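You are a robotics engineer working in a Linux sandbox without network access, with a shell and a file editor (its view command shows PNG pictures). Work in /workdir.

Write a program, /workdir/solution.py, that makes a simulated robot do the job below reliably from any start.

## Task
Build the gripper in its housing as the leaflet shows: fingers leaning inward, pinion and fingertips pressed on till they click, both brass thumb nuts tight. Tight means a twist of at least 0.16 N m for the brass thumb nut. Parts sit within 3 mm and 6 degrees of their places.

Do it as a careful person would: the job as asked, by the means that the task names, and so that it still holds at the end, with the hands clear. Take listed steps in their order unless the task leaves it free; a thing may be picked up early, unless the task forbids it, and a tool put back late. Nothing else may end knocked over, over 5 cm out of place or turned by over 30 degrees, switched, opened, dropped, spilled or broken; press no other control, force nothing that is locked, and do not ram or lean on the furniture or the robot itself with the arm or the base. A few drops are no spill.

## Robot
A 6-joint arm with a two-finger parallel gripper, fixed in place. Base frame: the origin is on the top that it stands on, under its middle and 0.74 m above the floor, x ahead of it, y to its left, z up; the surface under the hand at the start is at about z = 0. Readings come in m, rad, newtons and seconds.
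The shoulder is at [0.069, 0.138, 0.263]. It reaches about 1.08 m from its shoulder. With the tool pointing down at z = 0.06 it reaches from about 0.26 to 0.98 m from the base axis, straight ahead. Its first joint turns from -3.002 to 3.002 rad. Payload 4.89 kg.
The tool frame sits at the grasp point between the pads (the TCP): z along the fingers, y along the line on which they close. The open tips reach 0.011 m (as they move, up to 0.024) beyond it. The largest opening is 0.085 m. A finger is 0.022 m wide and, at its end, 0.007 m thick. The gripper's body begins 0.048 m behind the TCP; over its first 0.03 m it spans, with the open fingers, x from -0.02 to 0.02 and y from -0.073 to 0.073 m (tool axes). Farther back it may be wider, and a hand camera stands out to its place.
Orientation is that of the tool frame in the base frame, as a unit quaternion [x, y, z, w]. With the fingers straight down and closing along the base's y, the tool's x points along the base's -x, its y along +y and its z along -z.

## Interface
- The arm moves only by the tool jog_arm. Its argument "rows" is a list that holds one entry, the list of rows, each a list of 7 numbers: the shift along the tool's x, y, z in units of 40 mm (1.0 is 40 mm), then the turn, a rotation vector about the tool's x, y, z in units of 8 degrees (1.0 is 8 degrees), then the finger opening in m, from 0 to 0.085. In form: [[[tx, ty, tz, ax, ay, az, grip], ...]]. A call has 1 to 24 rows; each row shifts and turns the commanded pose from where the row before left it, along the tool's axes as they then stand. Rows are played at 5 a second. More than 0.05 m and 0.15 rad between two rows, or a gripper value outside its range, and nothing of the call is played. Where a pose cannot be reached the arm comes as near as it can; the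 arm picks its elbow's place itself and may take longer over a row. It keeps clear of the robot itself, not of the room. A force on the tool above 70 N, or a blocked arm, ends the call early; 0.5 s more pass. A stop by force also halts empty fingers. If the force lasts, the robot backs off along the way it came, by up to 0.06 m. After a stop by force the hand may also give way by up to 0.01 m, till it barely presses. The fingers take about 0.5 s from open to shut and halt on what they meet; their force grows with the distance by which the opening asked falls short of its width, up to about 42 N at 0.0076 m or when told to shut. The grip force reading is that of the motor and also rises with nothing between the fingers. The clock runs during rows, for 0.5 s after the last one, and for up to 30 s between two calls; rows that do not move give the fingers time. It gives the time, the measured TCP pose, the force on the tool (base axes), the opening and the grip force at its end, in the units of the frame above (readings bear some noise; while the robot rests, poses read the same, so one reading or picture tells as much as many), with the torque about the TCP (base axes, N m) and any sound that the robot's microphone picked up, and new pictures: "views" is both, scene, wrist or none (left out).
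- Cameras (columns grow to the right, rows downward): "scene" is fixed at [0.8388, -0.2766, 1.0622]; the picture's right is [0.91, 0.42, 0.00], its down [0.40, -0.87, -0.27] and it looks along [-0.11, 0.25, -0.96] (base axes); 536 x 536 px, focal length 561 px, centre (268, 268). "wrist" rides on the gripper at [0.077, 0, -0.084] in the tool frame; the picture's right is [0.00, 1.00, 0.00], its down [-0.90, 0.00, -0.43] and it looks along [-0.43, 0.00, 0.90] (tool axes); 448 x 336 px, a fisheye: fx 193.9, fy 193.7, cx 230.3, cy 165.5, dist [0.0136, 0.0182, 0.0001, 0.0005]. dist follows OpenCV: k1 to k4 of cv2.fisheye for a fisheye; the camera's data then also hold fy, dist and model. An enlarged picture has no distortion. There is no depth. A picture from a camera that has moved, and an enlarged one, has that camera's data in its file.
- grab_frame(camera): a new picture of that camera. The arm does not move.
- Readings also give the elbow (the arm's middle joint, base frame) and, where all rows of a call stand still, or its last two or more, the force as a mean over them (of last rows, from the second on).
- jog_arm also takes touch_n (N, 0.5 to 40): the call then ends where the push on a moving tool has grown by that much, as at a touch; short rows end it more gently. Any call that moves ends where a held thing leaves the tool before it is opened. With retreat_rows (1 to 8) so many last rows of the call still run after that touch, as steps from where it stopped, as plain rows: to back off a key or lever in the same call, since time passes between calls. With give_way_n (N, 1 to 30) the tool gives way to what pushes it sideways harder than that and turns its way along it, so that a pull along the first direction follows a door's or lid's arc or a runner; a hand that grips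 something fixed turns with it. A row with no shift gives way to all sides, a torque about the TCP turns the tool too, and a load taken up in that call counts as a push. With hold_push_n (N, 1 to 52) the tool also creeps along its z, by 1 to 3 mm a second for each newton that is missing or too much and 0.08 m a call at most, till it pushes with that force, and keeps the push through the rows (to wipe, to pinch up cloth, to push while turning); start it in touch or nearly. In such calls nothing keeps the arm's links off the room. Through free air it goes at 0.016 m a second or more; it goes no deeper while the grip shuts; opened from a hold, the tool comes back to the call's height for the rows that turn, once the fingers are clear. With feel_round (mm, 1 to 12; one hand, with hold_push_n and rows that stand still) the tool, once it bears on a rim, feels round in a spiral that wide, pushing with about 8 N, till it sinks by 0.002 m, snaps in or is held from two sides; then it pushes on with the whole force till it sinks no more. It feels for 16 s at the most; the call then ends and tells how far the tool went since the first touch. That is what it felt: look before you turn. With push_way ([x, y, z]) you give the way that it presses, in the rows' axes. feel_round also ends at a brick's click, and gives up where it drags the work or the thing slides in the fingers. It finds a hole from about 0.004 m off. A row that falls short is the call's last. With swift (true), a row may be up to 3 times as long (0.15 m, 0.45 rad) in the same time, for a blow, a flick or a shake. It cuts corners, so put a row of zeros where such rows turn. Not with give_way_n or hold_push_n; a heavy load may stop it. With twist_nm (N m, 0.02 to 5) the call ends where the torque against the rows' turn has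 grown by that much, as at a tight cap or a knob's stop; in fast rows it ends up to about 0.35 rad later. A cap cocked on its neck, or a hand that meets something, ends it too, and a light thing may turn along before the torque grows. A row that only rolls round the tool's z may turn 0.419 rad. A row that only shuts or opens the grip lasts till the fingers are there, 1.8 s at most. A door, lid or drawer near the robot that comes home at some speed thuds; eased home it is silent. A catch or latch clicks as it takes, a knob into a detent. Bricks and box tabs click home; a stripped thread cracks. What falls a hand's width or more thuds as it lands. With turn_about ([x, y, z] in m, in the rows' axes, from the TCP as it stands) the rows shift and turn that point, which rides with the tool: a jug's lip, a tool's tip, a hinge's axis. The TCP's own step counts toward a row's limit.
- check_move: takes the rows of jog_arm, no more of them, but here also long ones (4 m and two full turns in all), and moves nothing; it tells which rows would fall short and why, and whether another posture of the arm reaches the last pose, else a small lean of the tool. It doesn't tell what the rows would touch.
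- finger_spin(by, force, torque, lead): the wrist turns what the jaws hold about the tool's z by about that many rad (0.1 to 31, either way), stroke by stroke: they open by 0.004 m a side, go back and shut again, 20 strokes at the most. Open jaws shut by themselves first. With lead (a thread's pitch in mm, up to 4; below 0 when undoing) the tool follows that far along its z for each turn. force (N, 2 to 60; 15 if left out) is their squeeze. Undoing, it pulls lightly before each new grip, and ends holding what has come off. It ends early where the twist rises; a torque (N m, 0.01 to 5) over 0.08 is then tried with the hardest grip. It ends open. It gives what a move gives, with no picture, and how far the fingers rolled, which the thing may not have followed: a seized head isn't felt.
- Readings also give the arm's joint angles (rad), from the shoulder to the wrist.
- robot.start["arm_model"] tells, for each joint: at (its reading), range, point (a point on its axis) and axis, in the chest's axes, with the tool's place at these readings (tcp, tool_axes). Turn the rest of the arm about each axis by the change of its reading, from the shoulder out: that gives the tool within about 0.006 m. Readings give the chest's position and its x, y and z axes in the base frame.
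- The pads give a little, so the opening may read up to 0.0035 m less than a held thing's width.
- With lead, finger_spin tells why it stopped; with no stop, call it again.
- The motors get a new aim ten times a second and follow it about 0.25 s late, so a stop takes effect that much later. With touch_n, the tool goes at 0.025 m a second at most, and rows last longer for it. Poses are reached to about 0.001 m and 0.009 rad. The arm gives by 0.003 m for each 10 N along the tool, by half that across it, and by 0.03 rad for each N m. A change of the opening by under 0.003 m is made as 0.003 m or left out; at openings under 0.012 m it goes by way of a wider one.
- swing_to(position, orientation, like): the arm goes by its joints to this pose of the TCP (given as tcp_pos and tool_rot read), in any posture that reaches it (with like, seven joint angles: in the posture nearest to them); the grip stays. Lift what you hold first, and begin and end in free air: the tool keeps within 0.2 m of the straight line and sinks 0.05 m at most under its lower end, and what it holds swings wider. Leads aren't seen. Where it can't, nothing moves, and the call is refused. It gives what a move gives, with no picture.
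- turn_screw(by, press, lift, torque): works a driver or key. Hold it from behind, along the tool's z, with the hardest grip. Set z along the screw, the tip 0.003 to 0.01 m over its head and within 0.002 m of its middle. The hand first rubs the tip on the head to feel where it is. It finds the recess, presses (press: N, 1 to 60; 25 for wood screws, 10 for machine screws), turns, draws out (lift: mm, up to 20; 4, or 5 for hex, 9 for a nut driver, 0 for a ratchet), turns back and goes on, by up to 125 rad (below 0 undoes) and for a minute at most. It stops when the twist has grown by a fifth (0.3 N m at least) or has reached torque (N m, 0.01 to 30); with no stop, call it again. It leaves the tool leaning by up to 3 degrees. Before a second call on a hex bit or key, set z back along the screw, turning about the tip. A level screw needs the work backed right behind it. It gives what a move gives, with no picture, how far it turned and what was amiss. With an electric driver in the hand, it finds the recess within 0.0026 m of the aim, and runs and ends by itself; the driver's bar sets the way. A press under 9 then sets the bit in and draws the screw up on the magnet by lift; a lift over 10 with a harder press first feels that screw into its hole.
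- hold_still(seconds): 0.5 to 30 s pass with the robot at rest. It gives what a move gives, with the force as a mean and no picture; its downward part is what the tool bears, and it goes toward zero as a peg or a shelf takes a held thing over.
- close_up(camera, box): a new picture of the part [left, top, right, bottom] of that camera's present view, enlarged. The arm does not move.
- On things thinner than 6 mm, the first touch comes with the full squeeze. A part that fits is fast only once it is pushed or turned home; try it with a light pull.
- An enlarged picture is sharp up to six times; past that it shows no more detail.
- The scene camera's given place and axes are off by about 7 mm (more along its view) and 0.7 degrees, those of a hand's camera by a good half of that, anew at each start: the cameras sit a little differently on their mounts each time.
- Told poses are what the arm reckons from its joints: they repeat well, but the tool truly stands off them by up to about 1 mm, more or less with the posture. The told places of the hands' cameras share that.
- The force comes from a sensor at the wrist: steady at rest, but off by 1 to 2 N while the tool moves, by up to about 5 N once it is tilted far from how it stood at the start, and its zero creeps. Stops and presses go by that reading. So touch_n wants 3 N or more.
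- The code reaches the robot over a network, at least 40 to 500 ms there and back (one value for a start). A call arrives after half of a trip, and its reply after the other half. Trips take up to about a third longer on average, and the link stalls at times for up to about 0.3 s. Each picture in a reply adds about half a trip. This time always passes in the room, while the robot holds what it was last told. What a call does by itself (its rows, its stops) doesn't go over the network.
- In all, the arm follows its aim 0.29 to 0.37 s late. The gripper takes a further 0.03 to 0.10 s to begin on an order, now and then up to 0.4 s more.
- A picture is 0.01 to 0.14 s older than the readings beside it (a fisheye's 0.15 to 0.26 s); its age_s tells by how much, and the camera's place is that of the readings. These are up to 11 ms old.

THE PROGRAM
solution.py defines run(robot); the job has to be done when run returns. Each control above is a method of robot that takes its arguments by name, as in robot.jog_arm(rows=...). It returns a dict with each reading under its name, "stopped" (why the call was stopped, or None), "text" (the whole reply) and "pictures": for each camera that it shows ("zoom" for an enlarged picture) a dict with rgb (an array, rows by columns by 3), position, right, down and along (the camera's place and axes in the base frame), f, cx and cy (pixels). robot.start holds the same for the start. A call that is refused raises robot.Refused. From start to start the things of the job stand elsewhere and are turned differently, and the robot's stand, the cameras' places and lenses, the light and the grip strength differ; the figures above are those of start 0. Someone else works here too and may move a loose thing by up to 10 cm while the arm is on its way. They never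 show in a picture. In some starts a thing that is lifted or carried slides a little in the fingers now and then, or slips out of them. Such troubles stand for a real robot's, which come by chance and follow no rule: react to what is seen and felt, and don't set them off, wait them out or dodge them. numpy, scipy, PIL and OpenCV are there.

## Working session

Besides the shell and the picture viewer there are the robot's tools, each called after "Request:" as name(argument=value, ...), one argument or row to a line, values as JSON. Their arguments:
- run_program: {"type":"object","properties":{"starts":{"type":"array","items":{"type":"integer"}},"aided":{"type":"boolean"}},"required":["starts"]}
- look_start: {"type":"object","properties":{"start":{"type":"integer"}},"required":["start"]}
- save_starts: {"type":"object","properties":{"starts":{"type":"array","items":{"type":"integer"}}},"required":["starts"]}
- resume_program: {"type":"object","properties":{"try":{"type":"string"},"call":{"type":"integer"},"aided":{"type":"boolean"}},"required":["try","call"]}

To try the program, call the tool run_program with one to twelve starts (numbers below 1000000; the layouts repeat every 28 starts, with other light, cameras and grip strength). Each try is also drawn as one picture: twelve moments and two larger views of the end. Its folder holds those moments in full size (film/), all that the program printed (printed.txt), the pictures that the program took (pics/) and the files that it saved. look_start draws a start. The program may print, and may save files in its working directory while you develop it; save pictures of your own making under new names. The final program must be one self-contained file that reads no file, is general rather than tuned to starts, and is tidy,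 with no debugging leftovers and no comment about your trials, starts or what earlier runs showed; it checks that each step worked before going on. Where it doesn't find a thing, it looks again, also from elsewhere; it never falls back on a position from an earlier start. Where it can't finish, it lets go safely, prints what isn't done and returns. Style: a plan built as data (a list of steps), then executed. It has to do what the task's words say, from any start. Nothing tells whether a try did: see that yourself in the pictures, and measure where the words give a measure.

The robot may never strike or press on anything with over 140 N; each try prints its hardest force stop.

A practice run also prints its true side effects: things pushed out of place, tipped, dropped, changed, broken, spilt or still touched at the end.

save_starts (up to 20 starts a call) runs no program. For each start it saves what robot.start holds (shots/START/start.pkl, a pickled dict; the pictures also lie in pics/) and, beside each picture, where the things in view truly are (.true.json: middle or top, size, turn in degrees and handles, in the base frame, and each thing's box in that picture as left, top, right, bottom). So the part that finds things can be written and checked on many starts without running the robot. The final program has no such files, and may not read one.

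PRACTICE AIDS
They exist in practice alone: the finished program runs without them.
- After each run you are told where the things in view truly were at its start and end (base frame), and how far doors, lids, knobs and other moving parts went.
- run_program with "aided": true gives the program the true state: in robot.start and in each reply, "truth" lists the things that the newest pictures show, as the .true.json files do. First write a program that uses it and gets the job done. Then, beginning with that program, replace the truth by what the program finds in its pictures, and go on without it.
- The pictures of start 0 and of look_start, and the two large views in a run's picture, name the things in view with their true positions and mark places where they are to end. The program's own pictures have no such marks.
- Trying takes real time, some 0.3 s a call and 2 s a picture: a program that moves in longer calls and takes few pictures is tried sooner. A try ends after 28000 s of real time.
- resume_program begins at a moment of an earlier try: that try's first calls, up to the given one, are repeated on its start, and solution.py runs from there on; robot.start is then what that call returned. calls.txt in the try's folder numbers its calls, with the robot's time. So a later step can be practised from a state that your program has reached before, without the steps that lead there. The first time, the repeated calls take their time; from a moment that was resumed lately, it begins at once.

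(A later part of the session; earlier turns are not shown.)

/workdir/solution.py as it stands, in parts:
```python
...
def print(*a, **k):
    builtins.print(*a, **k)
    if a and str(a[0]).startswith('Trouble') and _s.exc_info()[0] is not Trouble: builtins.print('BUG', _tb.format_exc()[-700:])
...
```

```bash
cd /workdir; ./build.sh; python dev/lint.py; python -m py_compile solution.py; cmp solution.py dev/sol.py && echo same; grep -n "open(\|pickle\|truth\|import \|print(" solution.py; grep -n -i "#.*\(start [0-9]\|trial\|tries\|earlier run\|debug\)" solution.py; sed -n 1,40p solution.py; cat src/75_plan.py src/90_run.py; cp solution.py /tmp/final_a.py; md5sum solution.py
```

```text
stored only set()
unknown attr set()
long [] lines 2325
same
8:from contextlib import contextmanager, suppress
9:from copy import copy
10:from dataclasses import dataclass, replace
11:from functools import cached_property, lru_cache, partial
12:from itertools import batched, compress, groupby, islice, product
14:import cv2
15:import numpy as np
16:from numpy.lib.stride_tricks import sliding_window_view
17:from numpy.linalg import inv, norm
18:from scipy.spatial import ConvexHull, KDTree
19:from scipy.spatial.transform import Rotation
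2307:            print(f"Trouble: {trouble}.")
2320:            print(f"The {step.name} is in.")
2322:        print("Not done:", ", ".join(step.name for step in PLAN if step.name not in builder.done))
"""Builds the rack-and-pinion gripper of the leaflet in its housing.

Every part is known as a shape. The shapes are fitted to the edges in the
pictures: on the table, in the fingers and once put in. The job is a list of
steps (PLAN); each step fetches a part, puts it in and checks the result.
Lengths are in metres, except in the shape tables, which are in millimetres.
"""
from contextlib import contextmanager, suppress
from copy import copy
from dataclasses import dataclass, replace
from functools import cached_property, lru_cache, partial
from itertools import batched, compress, groupby, islice, product

import cv2
import numpy as np
from numpy.lib.stride_tricks import sliding_window_view
from numpy.linalg import inv, norm
from scipy.spatial import ConvexHull, KDTree
from scipy.spatial.transform import Rotation

MM = 0.001
DEG = np.pi / 180
EX, EY, EZ = np.eye(3)


class Trouble(Exception):
    """Something did not go as it should."""


# ---------------------------------------------------------------- frames

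def frame(shift=(0, 0, 0), turn=(0, 0, 0)):
    """A pose as a 4 x 4 matrix, from a shift and a rotation vector."""
    pose = np.eye(4)
    pose[:3, :3] = cv2.Rodrigues(np.array(turn, float))[0]
    pose[:3, 3] = shift
    return pose


def axes_frame(x, y, z, origin):
# ---------------------------------------------------------------- the plan

@dataclass
class Step:
    """One part to put in. Places are in millimetres and degrees, in the housing's frame."""

    name: str
    kind: Kind
    at: tuple
    yaw: float
    depth: float                    # how high over its place it can first meet something
    fixing: str = "lay"             # lay, mesh, click or screw
    rests: float = 0                # how high over its place it rests until it is fixed
    meets: str = None               # the earlier step whose part it has to line up with
    meets_at: tuple = (0, 0, 0)     # and where, in its own frame


PLAN = [
    Step("servo", SERVO, (0, 0, 32.2), 0, 14.5),
    Step("pinion", PINION, (0, 0, 70.3), 0, 6, "click", 1.3, "servo"),
    Step("first rack", RACK, (-53, 0, 70.1), 0, 10, "mesh", meets="pinion", meets_at=(53, -18, 0)),
    Step("second rack", RACK, (53, 0, 70.1), 180, 10, "mesh", meets="pinion", meets_at=(53, -18, 0)),
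    Step("cover plate", COVER, (0, 0, 80), 0, 12.5),
    Step("first thumb nut", NUT, (0, 46, 85), 0, 7.7, "screw", 5.7),
    Step("second thumb nut", NUT, (0, -46, 85), 0, 7.7, "screw", 5.7),
    Step("first finger", FINGER, (-53, 0, 78.1), 0, 24.5, meets="first rack"),
    Step("second finger", FINGER, (53, 0, 78.1), 180, 24.5, meets="second rack"),
    Step("first fingertip", TIP, (-43, 0, 134), 0, 8.5, "click", 3.2, "first finger"),
    Step("second fingertip", TIP, (43, 0, 134), 0, 8.5, "click", 3.2, "second finger"),
]


# ---------------------------------------------------------------- the job

MISHAPS = (Trouble, ValueError, IndexError, cv2.error)    # the others come of pictures with nothing to go by


def persist(action, recover, attempts):
    """Do something, recovering from trouble between the attempts; the last trouble is passed on."""
    for attempts_left in reversed(range(attempts)):
        try:
            return action()
        except MISHAPS as trouble:
            print(f"Trouble: {trouble}.")
            recover()
            if not attempts_left:
                raise


def run(robot):
    bench = Bench(Arm(robot))
    builder = Builder(bench)
    try:
        persist(bench.get_to_know, lambda: None, 3)
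        for step in PLAN:
            persist(lambda: builder.carry_out(step), lambda: persist(builder.hand.recover, lambda: None, 3), 10)
            print(f"The {step.name} is in.")
    except MISHAPS:
        print("Not done:", ", ".join(step.name for step in PLAN if step.name not in builder.done))
    if bench.housing:
        with suppress(*MISHAPS):
            builder.hand.withdraw()
9b5f4f863d39fd79b9f69251cfe7fe8e  solution.py
```

Request:
run_program(
  starts=[175,176,177,178,179,180,181,182,183,184,185,186],
)

```text
start 175: the program ran to its end; ended at 1342 s after 521 calls; force stops 0; side effects: none; picture: runs/076_start175/film.png
truly, at the start (base frame, m): servo middle [0.549, -0.392, 0.022], turned 30.0 degrees; toothed rack middle [0.571, -0.615, 0.016], turned 139.0 degrees; gripper finger middle [0.594, -0.458, 0.032], turned 161.0 degrees; toothed rack middle [0.832, -0.61, 0.016], turned -152.0 degrees; gripper finger middle [0.504, -0.225, 0.032], turned -70.0 degrees; cover plate middle [0.726, -0.321, 0.009], turned -160.0 degrees; pinion middle [0.593, -0.214, 0.005], turned -159.0 degrees; fingertip middle [0.531, -0.315, 0.008], turned 80.0 degrees; fingertip middle [0.412, -0.339, 0.008], turned 29.0 degrees; brass thumb nut middle [0.633, -0.538, 0.007], turned -127.0 degrees; brass thumb nut middle [0.715, -0.658, 0.007], turned -118.0 degrees
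truly, at the end (base frame, m): servo middle [0.672, -0.418, 0.054], turned -45.0 degrees; toothed rack middle [0.686, -0.416, 0.086], turned 135.0 degrees; gripper finger middle [0.699, -0.445, 0.11], turned 135.0 degrees; toothed rack middle [0.644, -0.404, 0.086], turned -45.0 degrees; gripper finger middle [0.63, -0.376, 0.11], turned -45.0 degrees; cover plate middle [0.665, -0.41, 0.089], turned 135.0 degrees; fingertip middle [0.695, -0.44, 0.146], turned 135.0 degrees; fingertip middle [0.635, -0.38, 0.146], turned 135.0 degrees; brass thumb nut middle [0.697, -0.378, 0.091], turned -152.0 degrees; brass thumb nut middle [0.632, -0.443, 0.091], turned -116.0 degrees; leaflet middle [0.875, -0.241, 0.133], turned -45.0 degrees; roller middle [0.856, -0.728, 0.008], turned -45.0 degrees; roller middle [0.904, -0.713, 0.008], turned -45.0 degrees; roller middle [0.887, -0.76, 0.008], turned -45.0 degrees; roller middle [0.935, -0.745, 0.008], turned -45.0 degrees
The servo is in.
The pinion is in.
The first rack is in.
The second rack is in.
The cover plate is in.
The first thumb nut is in.
The second thumb nut is in.
The first finger is in.
The second finger is in.
The first fingertip is in.
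The second fingertip is in.

start 176: the program ran to its end; ended at 1254 s after 451 calls; force stops 0; side effects: none; picture: runs/076_start176/film.png
truly, at the start (base frame, m): servo middle [0.573, -0.185, 0.022], turned -48.0 degrees; toothed rack middle [0.743, 0.135, 0.016], turned 19.0 degrees; gripper finger middle [0.76, -0.048, 0.032], turned -69.0 degrees; toothed rack middle [0.873, -0.154, 0.016], turned 96.0 degrees; gripper finger middle [0.625, 0.1, 0.032], turned -5.0 degrees; cover plate middle [0.861, 0.01, 0.009], turned 170.0 degrees; pinion middle [0.588, -0.119, 0.005], turned 111.0 degrees; fingertip middle [0.814, -0.11, 0.008], turned -147.0 degrees; fingertip middle [0.625, -0.038, 0.008], turned 19.0 degrees; brass thumb nut middle [0.887, 0.11, 0.007], turned -132.0 degrees; brass thumb nut middle [0.952, -0.032, 0.007], turned -110.0 degrees; leaflet middle [0.701, 0.313, 0.133], turned -1.0 degrees
truly, at the end (base frame, m): servo middle [0.72, 0.03, 0.054], turned -1.0 degrees; toothed rack middle [0.731, 0.041, 0.086], turned -180.0 degrees; gripper finger middle [0.66, 0.029, 0.11], turned 0.0 degrees; toothed rack middle [0.69, 0.019, 0.086], turned 0.0 degrees; gripper finger middle [0.761, 0.03, 0.11], turned 180.0 degrees; cover plate middle [0.71, 0.03, 0.089], turned 180.0 degrees; fingertip middle [0.666, 0.029, 0.146], turned -180.0 degrees; fingertip middle [0.754, 0.03, 0.146], turned 180.0 degrees; brass thumb nut middle [0.71, 0.076, 0.091], turned -156.0 degrees; brass thumb nut middle [0.71, -0.016, 0.091], turned -164.0 degrees; leaflet middle [0.701, 0.313, 0.133], turned -1.0 degrees; roller middle [1.07, -0.06, 0.008], turned 0.0 degrees; roller middle [1.093, -0.015, 0.008], turned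 0.0 degrees; roller middle [1.115, -0.06, 0.008], turned 0.0 degrees
The servo is in.
The pinion is in.
The first rack is in.
The second rack is in.
The cover plate is in.
The first thumb nut is in.
The second thumb nut is in.
The first finger is in.
The second finger is in.
The first fingertip is in.
The second fingertip is in.

start 177: the program ran to its end; ended at 1411 s after 552 calls; force stops 0; side effects: none; picture: runs/076_start177/film.png
truly, at the start (base frame, m): servo middle [0.361, -0.364, 0.022], turned 114.0 degrees; toothed rack middle [0.706, -0.368, 0.016], turned 162.0 degrees; gripper finger middle [0.564, -0.29, 0.032], turned -84.0 degrees; toothed rack middle [0.692, -0.496, 0.016], turned -74.0 degrees; gripper finger middle [0.579, -0.499, 0.032], turned -70.0 degrees; cover plate middle [0.644, -0.618, 0.009], turned 40.0 degrees; pinion middle [0.428, -0.294, 0.005], turned -100.0 degrees; fingertip middle [0.495, -0.315, 0.008], turned -105.0 degrees; fingertip middle [0.486, -0.134, 0.008], turned -142.0 degrees; brass thumb nut middle [0.513, -0.517, 0.007], turned -48.0 degrees; brass thumb nut middle [0.906, -0.528, 0.007], turned -10.0 degrees
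truly, at the end (base frame, m): servo middle [0.601, -0.418, 0.054], turned -45.0 degrees; toothed rack middle [0.573, -0.404, 0.086], turned -45.0 degrees; gripper finger middle [0.63, -0.446, 0.11], turned 136.0 degrees; toothed rack middle [0.616, -0.417, 0.086], turned 135.0 degrees; gripper finger middle [0.559, -0.376, 0.11], turned -45.0 degrees; cover plate middle [0.593, -0.41, 0.089], turned 135.0 degrees; fingertip middle [0.625, -0.442, 0.146], turned 135.0 degrees; fingertip middle [0.563, -0.38, 0.146], turned 135.0 degrees; brass thumb nut middle [0.626, -0.378, 0.091], turned -75.0 degrees; brass thumb nut middle [0.561, -0.443, 0.091], turned -80.0 degrees; leaflet middle [0.799, -0.235, 0.133], turned -42.0 degrees; roller middle [0.785, -0.728, 0.008], turned -45.0 degrees; roller middle [0.833, -0.713, 0.008], turned -45.0 degrees; roller middle [0.817, -0.76, 0.008], turned -45.0 degrees
Trouble: the servo did not come up.
Trouble: the arm stopped on its way: stopped in row 14: the held thing left the tool; the commanded pose is now the measured one.
The servo is in.
The pinion is in.
The first rack is in.
The second rack is in.
The cover plate is in.
The first thumb nut is in.
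The second thumb nut is in.
The first finger is in.
The second finger is in.
The first fingertip is in.
The second fingertip is in.

start 178: the program ran to its end; ended at 1285 s after 516 calls; force stops 0; side effects: none; picture: runs/076_start178/film.png
truly, at the start (base frame, m): servo middle [0.573, -0.216, 0.022], turned 100.0 degrees; toothed rack middle [0.707, -0.465, 0.016], turned -150.0 degrees; gripper finger middle [0.533, -0.357, 0.032], turned -75.0 degrees; toothed rack middle [0.788, -0.575, 0.016], turned 139.0 degrees; gripper finger middle [0.438, -0.186, 0.032], turned -101.0 degrees; cover plate middle [0.727, -0.264, 0.009], turned -163.0 degrees; pinion middle [0.456, -0.304, 0.005], turned 21.0 degrees; fingertip middle [0.611, -0.129, 0.008], turned 173.0 degrees; fingertip middle [0.475, -0.439, 0.008], turned -6.0 degrees; brass thumb nut middle [0.612, -0.538, 0.007], turned 3.0 degrees; brass thumb nut middle [0.734, -0.641, 0.007], turned -2.0 degrees
truly, at the end (base frame, m): servo middle [0.672, -0.347, 0.054], turned -45.0 degrees; toothed rack middle [0.685, -0.347, 0.086], turned 135.0 degrees; gripper finger middle [0.629, -0.305, 0.11], turned -45.0 degrees; toothed rack middle [0.643, -0.334, 0.086], turned -45.0 degrees; gripper finger middle [0.699, -0.375, 0.11], turned 135.0 degrees; cover plate middle [0.664, -0.339, 0.089], turned 135.0 degrees; fingertip middle [0.695, -0.371, 0.146], turned 135.0 degrees; fingertip middle [0.634, -0.309, 0.146], turned 135.0 degrees; brass thumb nut middle [0.697, -0.307, 0.091], turned -25.0 degrees; brass thumb nut middle [0.632, -0.372, 0.091], turned -2.0 degrees; leaflet middle [0.837, -0.129, 0.133], turned -43.0 degrees; roller middle [0.856, -0.658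, 0.008], turned -45.0 degrees; roller middle [0.904, -0.642, 0.008], turned -45.0 degrees; roller middle [0.887, -0.689, 0.008], turned -45.0 degrees
The servo is in.
Trouble: the arm stopped on its way: stopped in row 18: the held thing left the tool; the commanded pose is now the measured one.
The pinion is in.
The first rack is in.
The second rack is in.
The cover plate is in.
The first thumb nut is in.
Trouble: the fingers did not close on the thumb nut as they should.
Trouble: the arm stopped on its way: stopped in row 4: the held thing left the tool; the commanded pose is now the measured one.
The second thumb nut is in.
The first finger is in.
The second finger is in.
The first fingertip is in.
The second fingertip is in.

start 179: the program ran to its end; ended at 1091 s after 425 calls; force stops 0; side effects: none; picture: runs/076_start179/film.png
truly, at the start (base frame, m): servo middle [0.492, -0.311, 0.022], turned 112.0 degrees; toothed rack middle [0.438, -0.595, 0.016], turned 52.0 degrees; gripper finger middle [0.53, -0.273, 0.032], turned 69.0 degrees; toothed rack middle [0.895, -0.655, 0.016], turned -5.0 degrees; gripper finger middle [0.444, -0.266, 0.032], turned 17.0 degrees; cover plate middle [0.567, -0.688, 0.009], turned 34.0 degrees; pinion middle [0.607, -0.348, 0.005], turned -17.0 degrees; fingertip middle [0.532, -0.559, 0.008], turned -178.0 degrees; fingertip middle [0.283, -0.587, 0.008], turned 144.0 degrees; brass thumb nut middle [0.644, -0.599, 0.007], turned 115.0 degrees; brass thumb nut middle [0.513, -0.774, 0.007], turned -152.0 degrees
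truly, at the end (base frame, m): servo middle [0.601, -0.488, 0.054], turned -45.0 degrees; toothed rack middle [0.573, -0.475, 0.086], turned -45.0 degrees; gripper finger middle [0.63, -0.516, 0.11], turned 135.0 degrees; toothed rack middle [0.616, -0.488, 0.086], turned 135.0 degrees; gripper finger middle [0.56, -0.446, 0.11], turned -45.0 degrees; cover plate middle [0.594, -0.481, 0.089], turned 135.0 degrees; fingertip middle [0.626, -0.512, 0.146], turned 135.0 degrees; fingertip middle [0.564, -0.451, 0.146], turned 135.0 degrees; brass thumb nut middle [0.561, -0.513, 0.091], turned 92.0 degrees; brass thumb nut middle [0.626, -0.448, 0.091], turned -144.0 degrees; leaflet middle [0.74, -0.261, 0.133], turned -46.0 degrees; roller middle [0.785, -0.799, 0.008], turned -45.0 degrees; roller middle [0.833, -0.783, 0.008], turned -45.0 degrees; roller middle [0.817, -0.831, 0.008], turned -45.0 degrees; roller middle [0.865, -0.815, 0.008], turned -45.0 degrees
The servo is in.
The pinion is in.
The first rack is in.
The second rack is in.
The cover plate is in.
The first thumb nut is in.
The second thumb nut is in.
The first finger is in.
The second finger is in.
The first fingertip is in.
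The second fingertip is in.

start 180: the program ran to its end; ended at 1362 s after 498 calls; force stops 0; side effects: none; picture: runs/076_start180/film.png
truly, at the start (base frame, m): servo middle [0.611, 0.096, 0.022], turned -4.0 degrees; toothed rack middle [0.849, -0.021, 0.016], turned -29.0 degrees; gripper finger middle [0.532, -0.265, 0.032], turned -70.0 degrees; toothed rack middle [0.691, -0.259, 0.016], turned -168.0 degrees; gripper finger middle [0.564, -0.031, 0.032], turned 11.0 degrees; cover plate middle [0.874, -0.287, 0.009], turned -23.0 degrees; pinion middle [0.525, -0.17, 0.005], turned -84.0 degrees; fingertip middle [0.452, -0.154, 0.008], turned -37.0 degrees; fingertip middle [0.593, -0.16, 0.008], turned 13.0 degrees; brass thumb nut middle [0.952, -0.326, 0.007], turned 86.0 degrees; brass thumb nut middle [0.885, -0.102, 0.007], turned -11.0 degrees
truly, at the end (base frame, m): servo middle [0.77, -0.12, 0.054], turned 1.0 degrees; toothed rack middle [0.741, -0.131, 0.086], turned 0.0 degrees; gripper finger middle [0.81, -0.12, 0.11], turned -179.0 degrees; toothed rack middle [0.78, -0.11, 0.086], turned -179.0 degrees; gripper finger middle [0.711, -0.12, 0.11], turned -1.0 degrees; cover plate middle [0.76, -0.12, 0.089], turned 0.0 degrees; fingertip middle [0.804, -0.12, 0.146], turned -180.0 degrees; fingertip middle [0.717, -0.121, 0.146], turned -180.0 degrees; brass thumb nut middle [0.76, -0.166, 0.091], turned 72.0 degrees; brass thumb nut middle [0.76, -0.074, 0.091], turned -40.0 degrees; leaflet middle [0.877, 0.14, 0.133], turned 2.0 degrees; roller middle [1.12, -0.21, 0.008], turned 0.0 degrees; roller middle [1.143, -0.165, 0.008], turned 0.0 degrees; roller middle [1.165, -0.21, 0.008], turned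 0.0 degrees
Trouble: the servo did not come up.
Trouble: the arm stopped on its way: stopped in row 4: the held thing left the tool; the commanded pose is now the measured one.
The servo is in.
The pinion is in.
The first rack is in.
The second rack is in.
The cover plate is in.
The first thumb nut is in.
The second thumb nut is in.
The first finger is in.
The second finger is in.
The first fingertip is in.
The second fingertip is in.

start 181: the program ran to its end; ended at 1191 s after 473 calls; force stops 0; side effects: none; picture: runs/076_start181/film.png
truly, at the start (base frame, m): servo middle [0.227, -0.516, 0.022], turned -122.0 degrees; toothed rack middle [0.431, -0.684, 0.016], turned -46.0 degrees; gripper finger middle [0.278, -0.581, 0.032], turned -123.0 degrees; toothed rack middle [0.562, -0.784, 0.016], turned 115.0 degrees; gripper finger middle [0.433, -0.415, 0.032], turned -126.0 degrees; cover plate middle [0.725, -0.673, 0.009], turned -84.0 degrees; pinion middle [0.295, -0.471, 0.005], turned -112.0 degrees; fingertip middle [0.374, -0.614, 0.008], turned 153.0 degrees; fingertip middle [0.49, -0.461, 0.008], turned -155.0 degrees; brass thumb nut middle [0.51, -0.64, 0.007], turned 154.0 degrees; brass thumb nut middle [0.577, -0.641, 0.007], turned 121.0 degrees; leaflet middle [0.608, -0.343, 0.133], turned -38.0 degrees
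truly, at the end (base frame, m): servo middle [0.46, -0.559, 0.054], turned -45.0 degrees; toothed rack middle [0.431, -0.546, 0.086], turned -45.0 degrees; gripper finger middle [0.417, -0.517, 0.11], turned -45.0 degrees; toothed rack middle [0.474, -0.559, 0.086], turned 136.0 degrees; gripper finger middle [0.489, -0.587, 0.11], turned 135.0 degrees; cover plate middle [0.452, -0.551, 0.089], turned -45.0 degrees; fingertip middle [0.484, -0.583, 0.146], turned 135.0 degrees; fingertip middle [0.421, -0.522, 0.146], turned 135.0 degrees; brass thumb nut middle [0.42, -0.584, 0.091], turned 109.0 degrees; brass thumb nut middle [0.485, -0.519, 0.091], turned 77.0 degrees; leaflet middle [0.608, -0.343, 0.133], turned -38.0 degrees; roller middle [0.643, -0.87, 0.008], turned -45.0 degrees; roller middle [0.692, -0.854, 0.008], turned -45.0 degrees; roller middle [0.675, -0.902, 0.008], turned -45.0 degrees; roller middle [0.723, -0.886, 0.008], turned -45.0 degrees
The servo is in.
Trouble: the pinion is not where it was.
The pinion is in.
The first rack is in.
The second rack is in.
The cover plate is in.
The first thumb nut is in.
The second thumb nut is in.
The first finger is in.
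The second finger is in.
The first fingertip is in.
The second fingertip is in.

start 182: the program ran to its end; ended at 1291 s after 439 calls; force stops 0; side effects: none; picture: runs/076_start182/film.png
truly, at the start (base frame, m): servo middle [0.453, -0.167, 0.022], turned 167.0 degrees; toothed rack middle [0.542, -0.454, 0.016], turned -9.0 degrees; gripper finger middle [0.603, -0.244, 0.032], turned 55.0 degrees; toothed rack middle [0.751, -0.241, 0.016], turned -37.0 degrees; gripper finger middle [0.577, -0.387, 0.032], turned -75.0 degrees; cover plate middle [0.88, -0.387, 0.009], turned 81.0 degrees; pinion middle [0.55, -0.168, 0.005], turned 142.0 degrees; fingertip middle [0.59, -0.133, 0.008], turned -49.0 degrees; fingertip middle [0.506, -0.351, 0.008], turned 14.0 degrees; brass thumb nut middle [0.777, -0.635, 0.007], turned -76.0 degrees; brass thumb nut middle [0.779, -0.448, 0.007], turned -104.0 degrees
truly, at the end (base frame, m): servo middle [0.672, -0.347, 0.054], turned -45.0 degrees; toothed rack middle [0.686, -0.347, 0.086], turned 135.0 degrees; gripper finger middle [0.63, -0.305, 0.11], turned -45.0 degrees; toothed rack middle [0.644, -0.333, 0.086], turned -45.0 degrees; gripper finger middle [0.7, -0.376, 0.11], turned 135.0 degrees; cover plate middle [0.665, -0.34, 0.088], turned 135.0 degrees; fingertip middle [0.696, -0.371, 0.146], turned 135.0 degrees; fingertip middle [0.635, -0.309, 0.146], turned 135.0 degrees; brass thumb nut middle [0.632, -0.372, 0.091], turned -99.0 degrees; brass thumb nut middle [0.697, -0.307, 0.091], turned -136.0 degrees; leaflet middle [0.892, -0.156, 0.133], turned -46.0 degrees; roller middle [0.856, -0.658, 0.008], turned -45.0 degrees; roller middle [0.904, -0.642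, 0.008], turned -45.0 degrees
The servo is in.
The pinion is in.
The first rack is in.
The second rack is in.
The cover plate is in.
The first thumb nut is in.
The second thumb nut is in.
The first finger is in.
The second finger is in.
The first fingertip is in.
The second fingertip is in.

start 183: the program ran to its end; ended at 1236 s after 463 calls; force stops 0; side effects: none; picture: runs/076_start183/film.png
truly, at the start (base frame, m): servo middle [0.407, -0.304, 0.022], turned 47.0 degrees; toothed rack middle [0.491, -0.629, 0.016], turned 144.0 degrees; gripper finger middle [0.392, -0.385, 0.032], turned -146.0 degrees; toothed rack middle [0.592, -0.513, 0.016], turned -168.0 degrees; gripper finger middle [0.483, -0.536, 0.032], turned 143.0 degrees; cover plate middle [0.91, -0.504, 0.009], turned -126.0 degrees; pinion middle [0.545, -0.317, 0.005], turned 76.0 degrees; fingertip middle [0.474, -0.389, 0.008], turned -33.0 degrees; fingertip middle [0.708, -0.335, 0.008], turned -102.0 degrees; brass thumb nut middle [0.786, -0.467, 0.007], turned 59.0 degrees; brass thumb nut middle [0.777, -0.6, 0.007], turned -68.0 degrees; leaflet middle [0.799, -0.185, 0.133], turned -49.0 degrees
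truly, at the end (base frame, m): servo middle [0.672, -0.418, 0.054], turned -45.0 degrees; toothed rack middle [0.687, -0.417, 0.086], turned 135.0 degrees; toothed rack middle [0.643, -0.404, 0.086], turned -45.0 degrees; gripper finger middle [0.701, -0.446, 0.11], turned 135.0 degrees; cover plate middle [0.664, -0.41, 0.089], turned -45.0 degrees; fingertip middle [0.696, -0.441, 0.146], turned 135.0 degrees; fingertip middle [0.633, -0.38, 0.146], turned 136.0 degrees; brass thumb nut middle [0.632, -0.443, 0.091], turned 38.0 degrees; brass thumb nut middle [0.697, -0.378, 0.091], turned -98.0 degrees; leaflet middle [0.799, -0.185, 0.133], turned -49.0 degrees; roller middle [0.856, -0.728, 0.008], turned -45.0 degrees; roller middle [0.904, -0.713, 0.008], turned -45.0 degrees
The servo is in.
The pinion is in.
The first rack is in.
The second rack is in.
The cover plate is in.
The first thumb nut is in.
The second thumb nut is in.
The first finger is in.
The second finger is in.
The first fingertip is in.
The second fingertip is in.

start 184: the program ran to its end; ended at 1228 s after 444 calls; force stops 0; side effects: none; picture: runs/076_start184/film.png
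truly, at the start (base frame, m): servo middle [0.098, 0.594, 0.022], turned -9.0 degrees; toothed rack middle [0.18, 0.845, 0.016], turned 38.0 degrees; gripper finger middle [0.173, 0.686, 0.032], turned -20.0 degrees; toothed rack middle [0.09, 0.505, 0.016], turned -76.0 degrees; gripper finger middle [0.351, 0.697, 0.032], turned -132.0 degrees; cover plate middle [0.323, 0.821, 0.009], turned -53.0 degrees; pinion middle [0.111, 0.65, 0.005], turned 174.0 degrees; fingertip middle [0.222, 0.457, 0.008], turned 49.0 degrees; fingertip middle [0.239, 0.937, 0.008], turned 139.0 degrees; brass thumb nut middle [0.197, 0.398, 0.007], turned 136.0 degrees; brass thumb nut middle [0.324, 0.486, 0.007], turned -69.0 degrees
truly, at the end (base frame, m): toothed rack middle [0.27, 0.66, 0.086], turned -90.0 degrees; gripper finger middle [0.28, 0.69, 0.11], turned -90.0 degrees; toothed rack middle [0.29, 0.622, 0.086], turned 90.0 degrees; gripper finger middle [0.28, 0.592, 0.11], turned 90.0 degrees; cover plate middle [0.28, 0.64, 0.089], turned -90.0 degrees; fingertip middle [0.28, 0.684, 0.146], turned -90.0 degrees; fingertip middle [0.28, 0.598, 0.146], turned -90.0 degrees; brass thumb nut middle [0.234, 0.64, 0.091], turned 108.0 degrees; brass thumb nut middle [0.326, 0.64, 0.091], turned -68.0 degrees; leaflet middle [0.555, 0.59, 0.133], turned -88.0 degrees
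The servo is in.
The pinion is in.
The first rack is in.
The second rack is in.
The cover plate is in.
The first thumb nut is in.
The second thumb nut is in.
The first finger is in.
The second finger is in.
The first fingertip is in.
The second fingertip is in.

start 185: the program ran to its end; ended at 1315 s after 482 calls; force stops 0; side effects: none; picture: runs/076_start185/film.png
truly, at the start (base frame, m): servo middle [0.521, 0.216, 0.022], turned -93.0 degrees; toothed rack middle [0.631, 0.459, 0.016], turned -123.0 degrees; gripper finger middle [0.776, 0.456, 0.032], turned -48.0 degrees; toothed rack middle [0.53, 0.398, 0.016], turned 119.0 degrees; gripper finger middle [0.728, 0.297, 0.032], turned -130.0 degrees; cover plate middle [0.452, 0.111, 0.009], turned -42.0 degrees; pinion middle [0.674, 0.224, 0.005], turned -20.0 degrees; fingertip middle [0.938, 0.362, 0.008], turned 66.0 degrees; fingertip middle [0.811, 0.42, 0.008], turned -6.0 degrees; brass thumb nut middle [0.609, 0.201, 0.007], turned -129.0 degrees; brass thumb nut middle [0.549, 0.28, 0.007], turned 71.0 degrees; roller middle [0.332, 0.134, 0.008], turned -135.0 degrees; roller middle [0.301, 0.102, 0.008], turned -135.0 degrees; roller middle [0.348, 0.086, 0.008], turned -135.0 degrees; roller middle [0.269, 0.071, 0.008], turned -135.0 degrees; roller middle [0.316, 0.054, 0.008], turned -135.0 degrees
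truly, at the end (base frame, m): servo middle [0.644, 0.318, 0.054], turned -136.0 degrees; toothed rack middle [0.644, 0.304, 0.086], turned 45.0 degrees; gripper finger middle [0.686, 0.361, 0.11], turned -135.0 degrees; toothed rack middle [0.658, 0.347, 0.086], turned -135.0 degrees; gripper finger middle [0.615, 0.29, 0.11], turned 45.0 degrees; cover plate middle [0.651, 0.325, 0.089], turned 45.0 degrees; fingertip middle [0.682, 0.356, 0.146], turned -135.0 degrees; fingertip middle [0.62, 0.295, 0.146], turned -135.0 degrees; brass thumb nut middle [0.683, 0.293, 0.091], turned -175.0 degrees; brass thumb nut middle [0.618, 0.358, 0.091], turned 17.0 degrees; leaflet middle [0.784, 0.088, 0.133], turned -135.0 degrees
The servo is in.
The pinion is in.
The first rack is in.
The second rack is in.
The cover plate is in.
The first thumb nut is in.
The second thumb nut is in.
The first finger is in.
The second finger is in.
The first fingertip is in.
The second fingertip is in.

start 186: the program ran to its end; ended at 1914 s after 644 calls; force stops 0; side effects: none; picture: runs/076_start186/film.png
truly, at the start (base frame, m): servo middle [0.707, -0.436, 0.022], turned -98.0 degrees; toothed rack middle [0.616, -0.507, 0.016], turned 92.0 degrees; gripper finger middle [0.677, -0.174, 0.032], turned -75.0 degrees; toothed rack middle [0.788, -0.487, 0.016], turned 141.0 degrees; gripper finger middle [0.618, -0.241, 0.032], turned 24.0 degrees; cover plate middle [1.011, -0.418, 0.009], turned 19.0 degrees; pinion middle [0.469, -0.153, 0.005], turned -73.0 degrees; fingertip middle [0.809, -0.218, 0.008], turned -83.0 degrees; fingertip middle [0.523, -0.249, 0.008], turned 13.0 degrees; brass thumb nut middle [0.924, -0.548, 0.007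], turned -143.0 degrees; brass thumb nut middle [0.624, -0.609, 0.007], turned -4.0 degrees
truly, at the end (base frame, m): servo middle [0.743, -0.347, 0.054], turned -45.0 degrees; toothed rack middle [0.757, -0.347, 0.086], turned 135.0 degrees; gripper finger middle [0.7, -0.305, 0.11], turned -45.0 degrees; toothed rack middle [0.714, -0.333, 0.086], turned -45.0 degrees; gripper finger middle [0.772, -0.375, 0.11], turned 135.0 degrees; cover plate middle [0.735, -0.34, 0.089], turned -45.0 degrees; fingertip middle [0.767, -0.371, 0.146], turned 135.0 degrees; fingertip middle [0.705, -0.309, 0.146], turned 135.0 degrees; brass thumb nut middle [0.703, -0.372, 0.091], turned -143.0 degrees; brass thumb nut middle [0.768, -0.307, 0.091], turned -4.0 degrees; leaflet middle [0.889, -0.113, 0.133], turned -46.0 degrees; roller middle [0.926, -0.658, 0.008], turned -45.0 degrees; roller middle [0.974, -0.642, 0.008], turned -45.0 degrees; roller middle [0.958, -0.689, 0.008], turned -45.0 degrees
The servo is in.
The pinion is in.
Trouble: the arm stopped on its way: stopped in row 15: the held thing left the tool; the commanded pose is now the measured one.
The first rack is in.
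The second rack is in.
Trouble: the cover plate did not come up.
The cover plate is in.
Trouble: the fingers did not close on the thumb nut as they should.
The first thumb nut is in.
The second thumb nut is in.
Trouble: the arm stopped on its way: stopped in row 11: the held thing left the tool; the commanded pose is now the measured one.
The first finger is in.
Trouble: the fingers did not close on the finger as they should.
The second finger is in.
The first fingertip is in.
The second fingertip is in.
```

View /workdir/runs/076_start183/film.png

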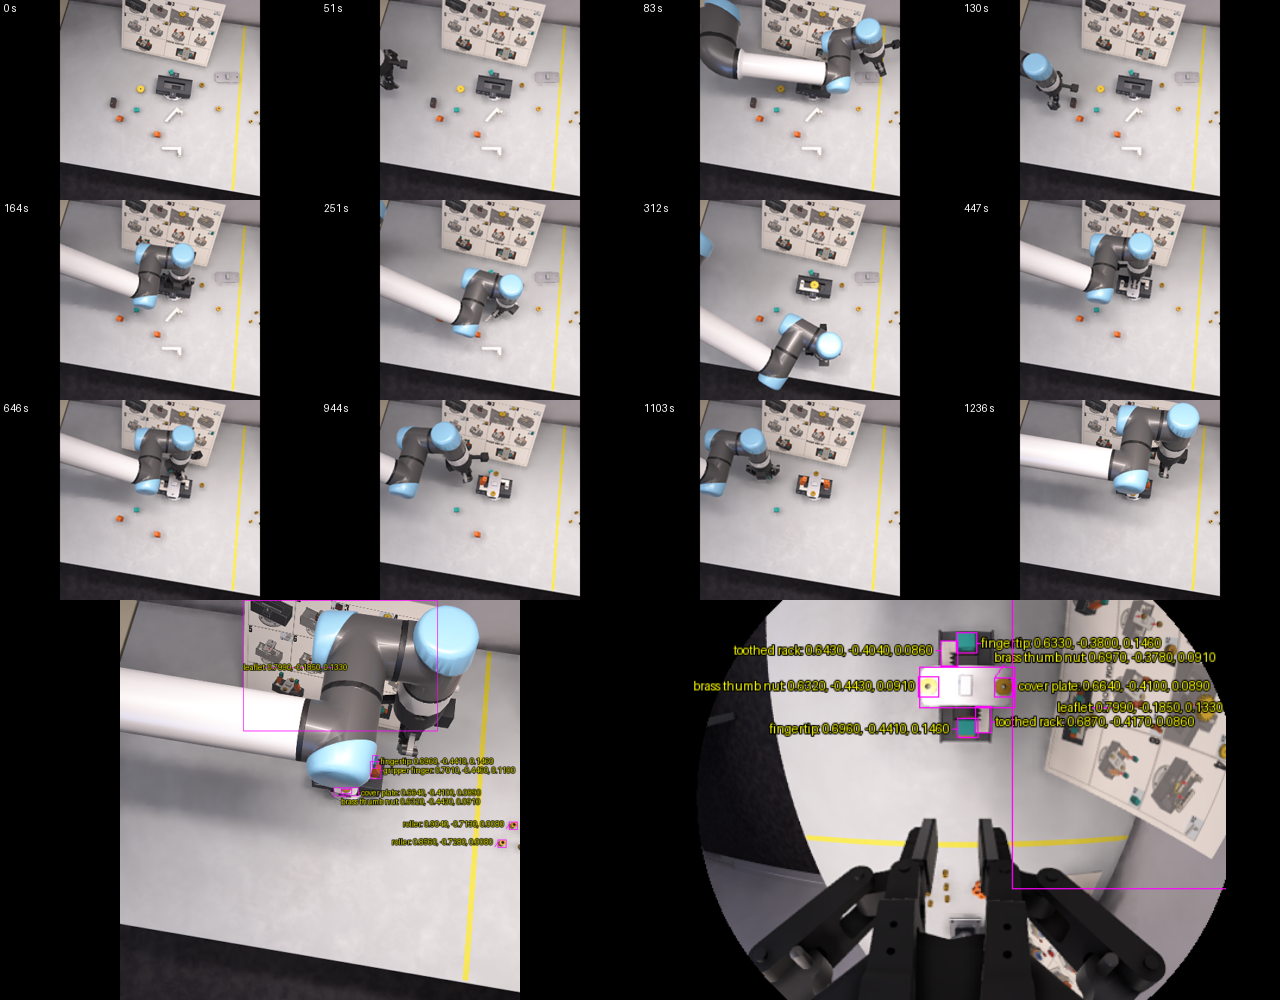

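View /workdir/runs/076_start184/film.png

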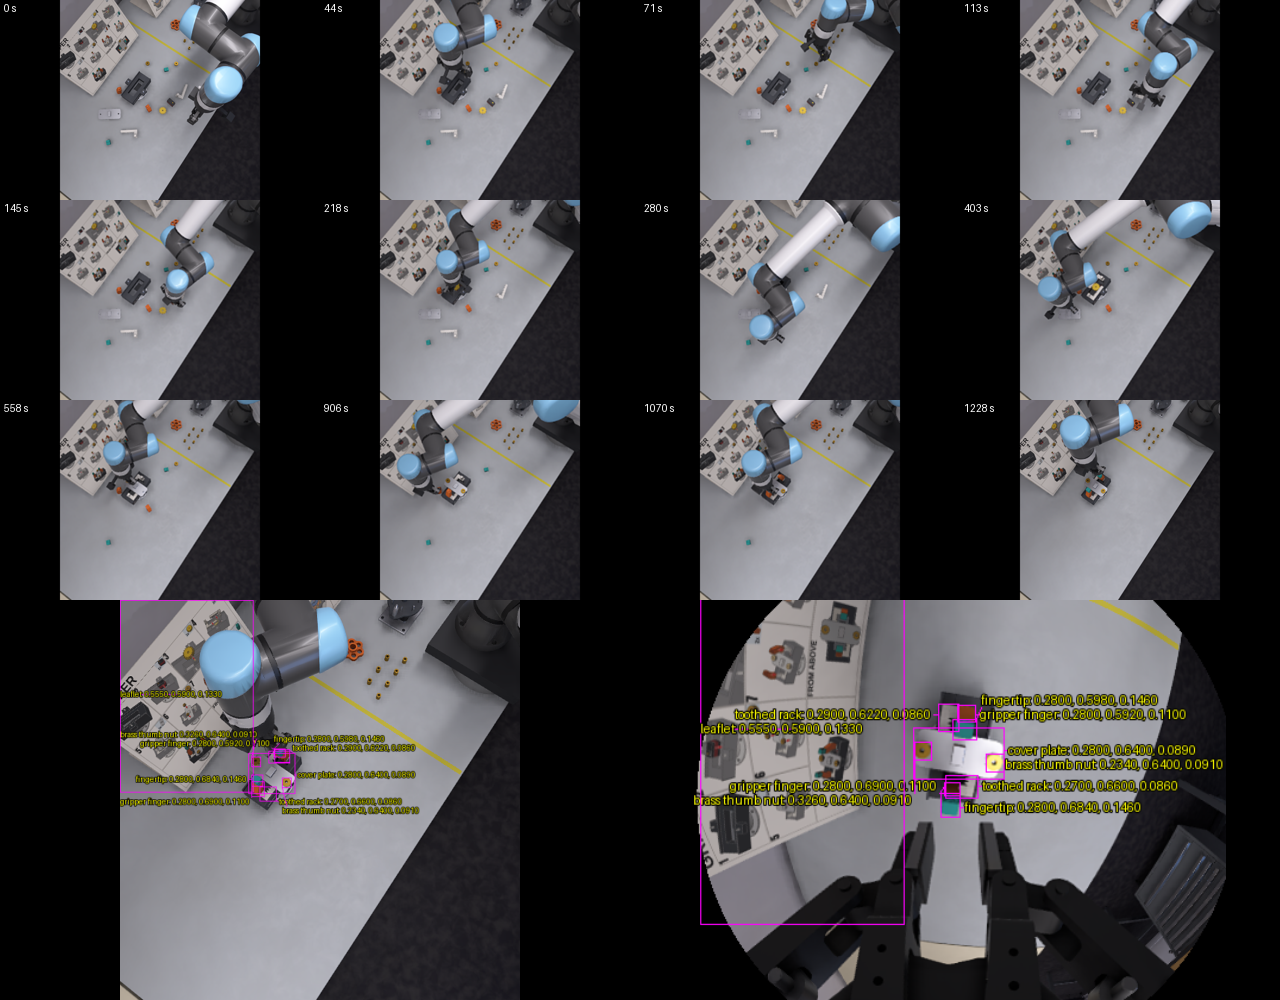

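```bash
cd /workdir; md5sum solution.py; ls runs/076_start183 runs/076_start183/film; grep -n "def screw" -A32 src/80_work.py; grep -n "def withdraw" -A22 src/80_work.py
```

```text
9b5f4f863d39fd79b9f69251cfe7fe8e  solution.py
runs/076_start183:
calls.txt
film
film.png
pics
printed.txt
solution.py

runs/076_start183/film:
00_0s.png
01_51s.png
02_83s.png
03_130s.png
04_164s.png
05_251s.png
06_312s.png
07_447s.png
08_646s.png
09_944s.png
10_1103s.png
11_1236s.png
368:    def screw(self, height):
369-        """Turn the nut between the fingers down its stud, by about this height; tells whether it came tight."""
370-        arm = self.arm
371-        level = arm.tool[2, 3]
372-        lowest = level - max(height, 0) - 1.5 * MM
373-        while level > lowest + 0.1 * MM:
374-            by = min(31, 2 * np.pi * (level - lowest) / PITCH)
375-            reply = arm.call("finger_spin", by=by, force=20, torque=TIGHT, lead=PITCH / MM)
376-            arm.aim, arm.opening = arm.tool, arm.gap
377-            if reply["stopped"]:
378-                return "twist" in reply["stopped"]
379-            level -= max(reply["fingers rolled"], 1) / (2 * np.pi) * PITCH
380-            if abs(level - arm.tool[2, 3]) > 0.7 * MM:
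381-                arm.rise(level - arm.tool[2, 3], rest=1)
382-        return False
383-
384-    def regrip(self, thing):
385-        """Bring the open fingers round a part in the housing again, as they held it before."""
386-        bench, arm, grip = self.bench, self.arm, self.hand.grip
387-        arm.opening = grip.loose
388-        bench.travel(raised(grip.tool_for(thing.pose), 0.025))
389-        if arm.move(grip.tool_for(thing.pose), rest=1, touch_n=8):
390-            raise Trouble(f"the hand met something on its way back to the {thing.kind.name}")
391-
392:    def screw_on(self, thing, place):
393-        """Go back to a nut that is on its stud, and turn it further."""
394-        self.regrip(thing)
395-        return self.screw(thing.pose[2, 3] - place[2, 3])
396-
397-    def shift(self, thing, place):
398-        """Go back to a part that is in but off to one side, and slide it to its place."""
399-        arm, grip = self.arm, self.hand.grip
400-        self.regrip(thing)
401-        arm.set_fingers(grip.width - SQUEEZE)
402-        arm.move(grip.tool_for(raised(place, (thing.pose - place)[2, 3])), rest=2, touch_n=10)
403-        arm.set_fingers(grip.loose)
404-        thing.pose = arm.tool @ grip.hold
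405-
406-    def measure(self, thing, place):
407-        """Draw back from a part in the housing and look at it from two sides; gives the picture from above."""
408-        bench, arm, shape = self.bench, self.arm, thing.kind.shape
409-        arm.rise(0.03, rest=2)
410-        bench.loose.append(thing)
411-        views = []
412-        for from_above in (False, True):
413-            if from_above:
414-                bench.face(apply(thing.pose, shape.skin[::8]), 0.17, but=thing)
415-            shift = self.housing_shift(self.housing_view(), thing)
416-            view = arm.wrist_view(thing.middle, shape.radius + 0.01)
417-            views.append(view.moved(inv(shift)).among(bench.fixed_bodies()))
418-        bench.loose.remove(thing)
419-
420-        def borne_out(pose):
421-            return np.mean([support(view, shape, pose) for view in views])
422-
423-        starts = thing.pose, raised(thing.pose, 3 * MM), place
424-        poses = [fit_pose(shape, views, start, PUT_IN, 1.5 * MM) for start in starts]
190:    def withdraw(self):
191-        """End with empty fingers, high over the work; what is still held is first lowered till it bears."""
192-        bench, arm = self.bench, self.arm
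193-        if bench.held:
194-            arm.rise(bench.table - arm.tool[2, 3], touch_n=4)
195-            self.let_go(self.grip.wide)
196-        self.back_off()
197-        bench.travel(bench.room().over(arm.tool, max(arm.tool[2, 3], 0.3)))
198-
199-
200-class Builder:
201-    """Carries out the steps of the plan."""
202-
203-    def __init__(self, bench):
204-        self.bench, self.arm, self.hand = bench, bench.arm, Hand(bench)
205-        self.done = {}          # for each step: where its part was meant to go, and the part
206-        self.misplaced = None   # a part that lies wrongly in the housing, and a picture of it
207-        self.doubted = None     # the earlier step whose part the last one could not be put on
208-
209-    def carry_out(self, step):
210-        bench, hand = self.bench, self.hand
211-        doubted, self.doubted = self.doubted, None
212-        if doubted:
```

```bash
cd /workdir; cat > /tmp/chk.py <<'E'
import numpy as np
# start: yaw, servo, racks, fingers, cover, tips, nuts (true end xy, mm)
D={175:(-45,[(672,-418)],[(686,-416),(644,-404)],[(699,-445),(630,-376)],[(665,-410)],[(695,-440),(635,-380)],[(697,-378),(632,-443)]),
176:(0,[(720,30)],[(731,41),(690,19)],[(660,29),(761,30)],[(710,30)],[(666,29),(754,30)],[(710,76),(710,-16)]),
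177:(-45,[(601,-418)],[(573,-404),(616,-417)],[(630,-446),(559,-376)],[(593,-410)],[(625,-442),(563,-380)],[(626,-378),(561,-443)]),
178:(-45,[(672,-347)],[(685,-347),(643,-334)],[(629,-305),(699,-375)],[(664,-339)],[(695,-371),(634,-309)],[(697,-307),(632,-372)]),
179:(-45,[(601,-488)],[(573,-475),(616,-488)],[(630,-516),(560,-446)],[(594,-481)],[(626,-512),(564,-451)],[(561,-513),(626,-448)]),
180:(0,[(770,-120)],[(741,-131),(780,-110)],[(810,-120),(711,-120)],[(760,-120)],[(804,-120),(717,-121)],[(760,-166),(760,-74)]),
181:(-45,[(460,-559)],[(431,-546),(474,-559)],[(417,-517),(489,-587)],[(452,-551)],[(484,-583),(421,-522)],[(420,-584),(485,-519)]),
182:(-45,[(672,-347)],[(686,-347),(644,-333)],[(630,-305),(700,-376)],[(665,-340)],[(696,-371),(635,-309)],[(632,-372),(697,-307)]),
183:(-45,[(672,-418)],[(687,-417),(643,-404)],[(701,-446)],[(664,-410)],[(696,-441),(633,-380)],[(632,-443),(697,-378)]),
184:(-90,[],[(270,660),(290,622)],[(280,690),(280,592)],[(280,640)],[(280,684),(280,598)],[(234,640),(326,640)]),
185:(-135,[(644,318)],[(644,304),(658,347)],[(686,361),(615,290)],[(651,325)],[(682,356),(620,295)],[(683,293),(618,358)]),
186:(-45,[(743,-347)],[(757,-347),(714,-333)],[(700,-305),(772,-375)],[(735,-340)],[(767,-371),(705,-309)],[(703,-372),(768,-307)])}
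T=[(10,0),(19.5,10.4),(49,0),(0,0),(43,0),(0,46)]
for s,(yaw,*parts) in D.items():
    c=np.mean(parts[-1],0); a=np.radians(yaw); R=np.array([[np.cos(a),np.sin(a)],[-np.sin(a),np.cos(a)]])
    print(s,[round(max([float(np.linalg.norm(abs(R@(p-c))-t)) for p in ps],default=-1),1) for ps,t in zip(parts,T)])
E
python /tmp/chk.py; for s in 175 176 177 178 179 180 181 182 183 184 185 186; do echo $s $(grep -c Trouble runs/076_start$s/printed.txt) $(grep -c finger_spin runs/076_start$s/calls.txt); done; cmp solution.py runs/076_start186/solution.py && echo "solution.py is the tried one"
```

```text
175 [0.6, 1.0, 0.2, 0.7, 0.9, 0.0]
176 [0.0, 1.6, 2.0, 0.0, 1.4, 0.0]
177 [0.6, 1.4, 2.0, 0.7, 1.5, 0.0]
178 [0.6, 1.2, 0.9, 0.7, 1.1, 0.0]
179 [0.6, 1.7, 2.0, 0.7, 2.4, 0.0]
180 [0.0, 0.8, 1.0, 0.0, 1.0, 0.0]
181 [0.6, 1.1, 2.0, 0.7, 1.5, 0.0]
182 [0.6, 1.1, 2.0, 0.7, 1.5, 0.0]
183 [0.6, 1.4, 2.0, 0.7, 1.1, 0.0]
184 [-1, 1.6, 1.0, 0.0, 1.0, 0.0]
185 [0.7, 1.1, 1.2, 0.7, 1.1, 0.0]
186 [0.6, 1.1, 2.0, 0.7, 1.5, 0.0]
175 0 6
176 0 6
177 2 6
178 3 6
179 0 6
180 2 6
181 1 6
182 0 6
183 0 6
184 0 6
185 0 6
186 5 6
solution.py is the tried one
```

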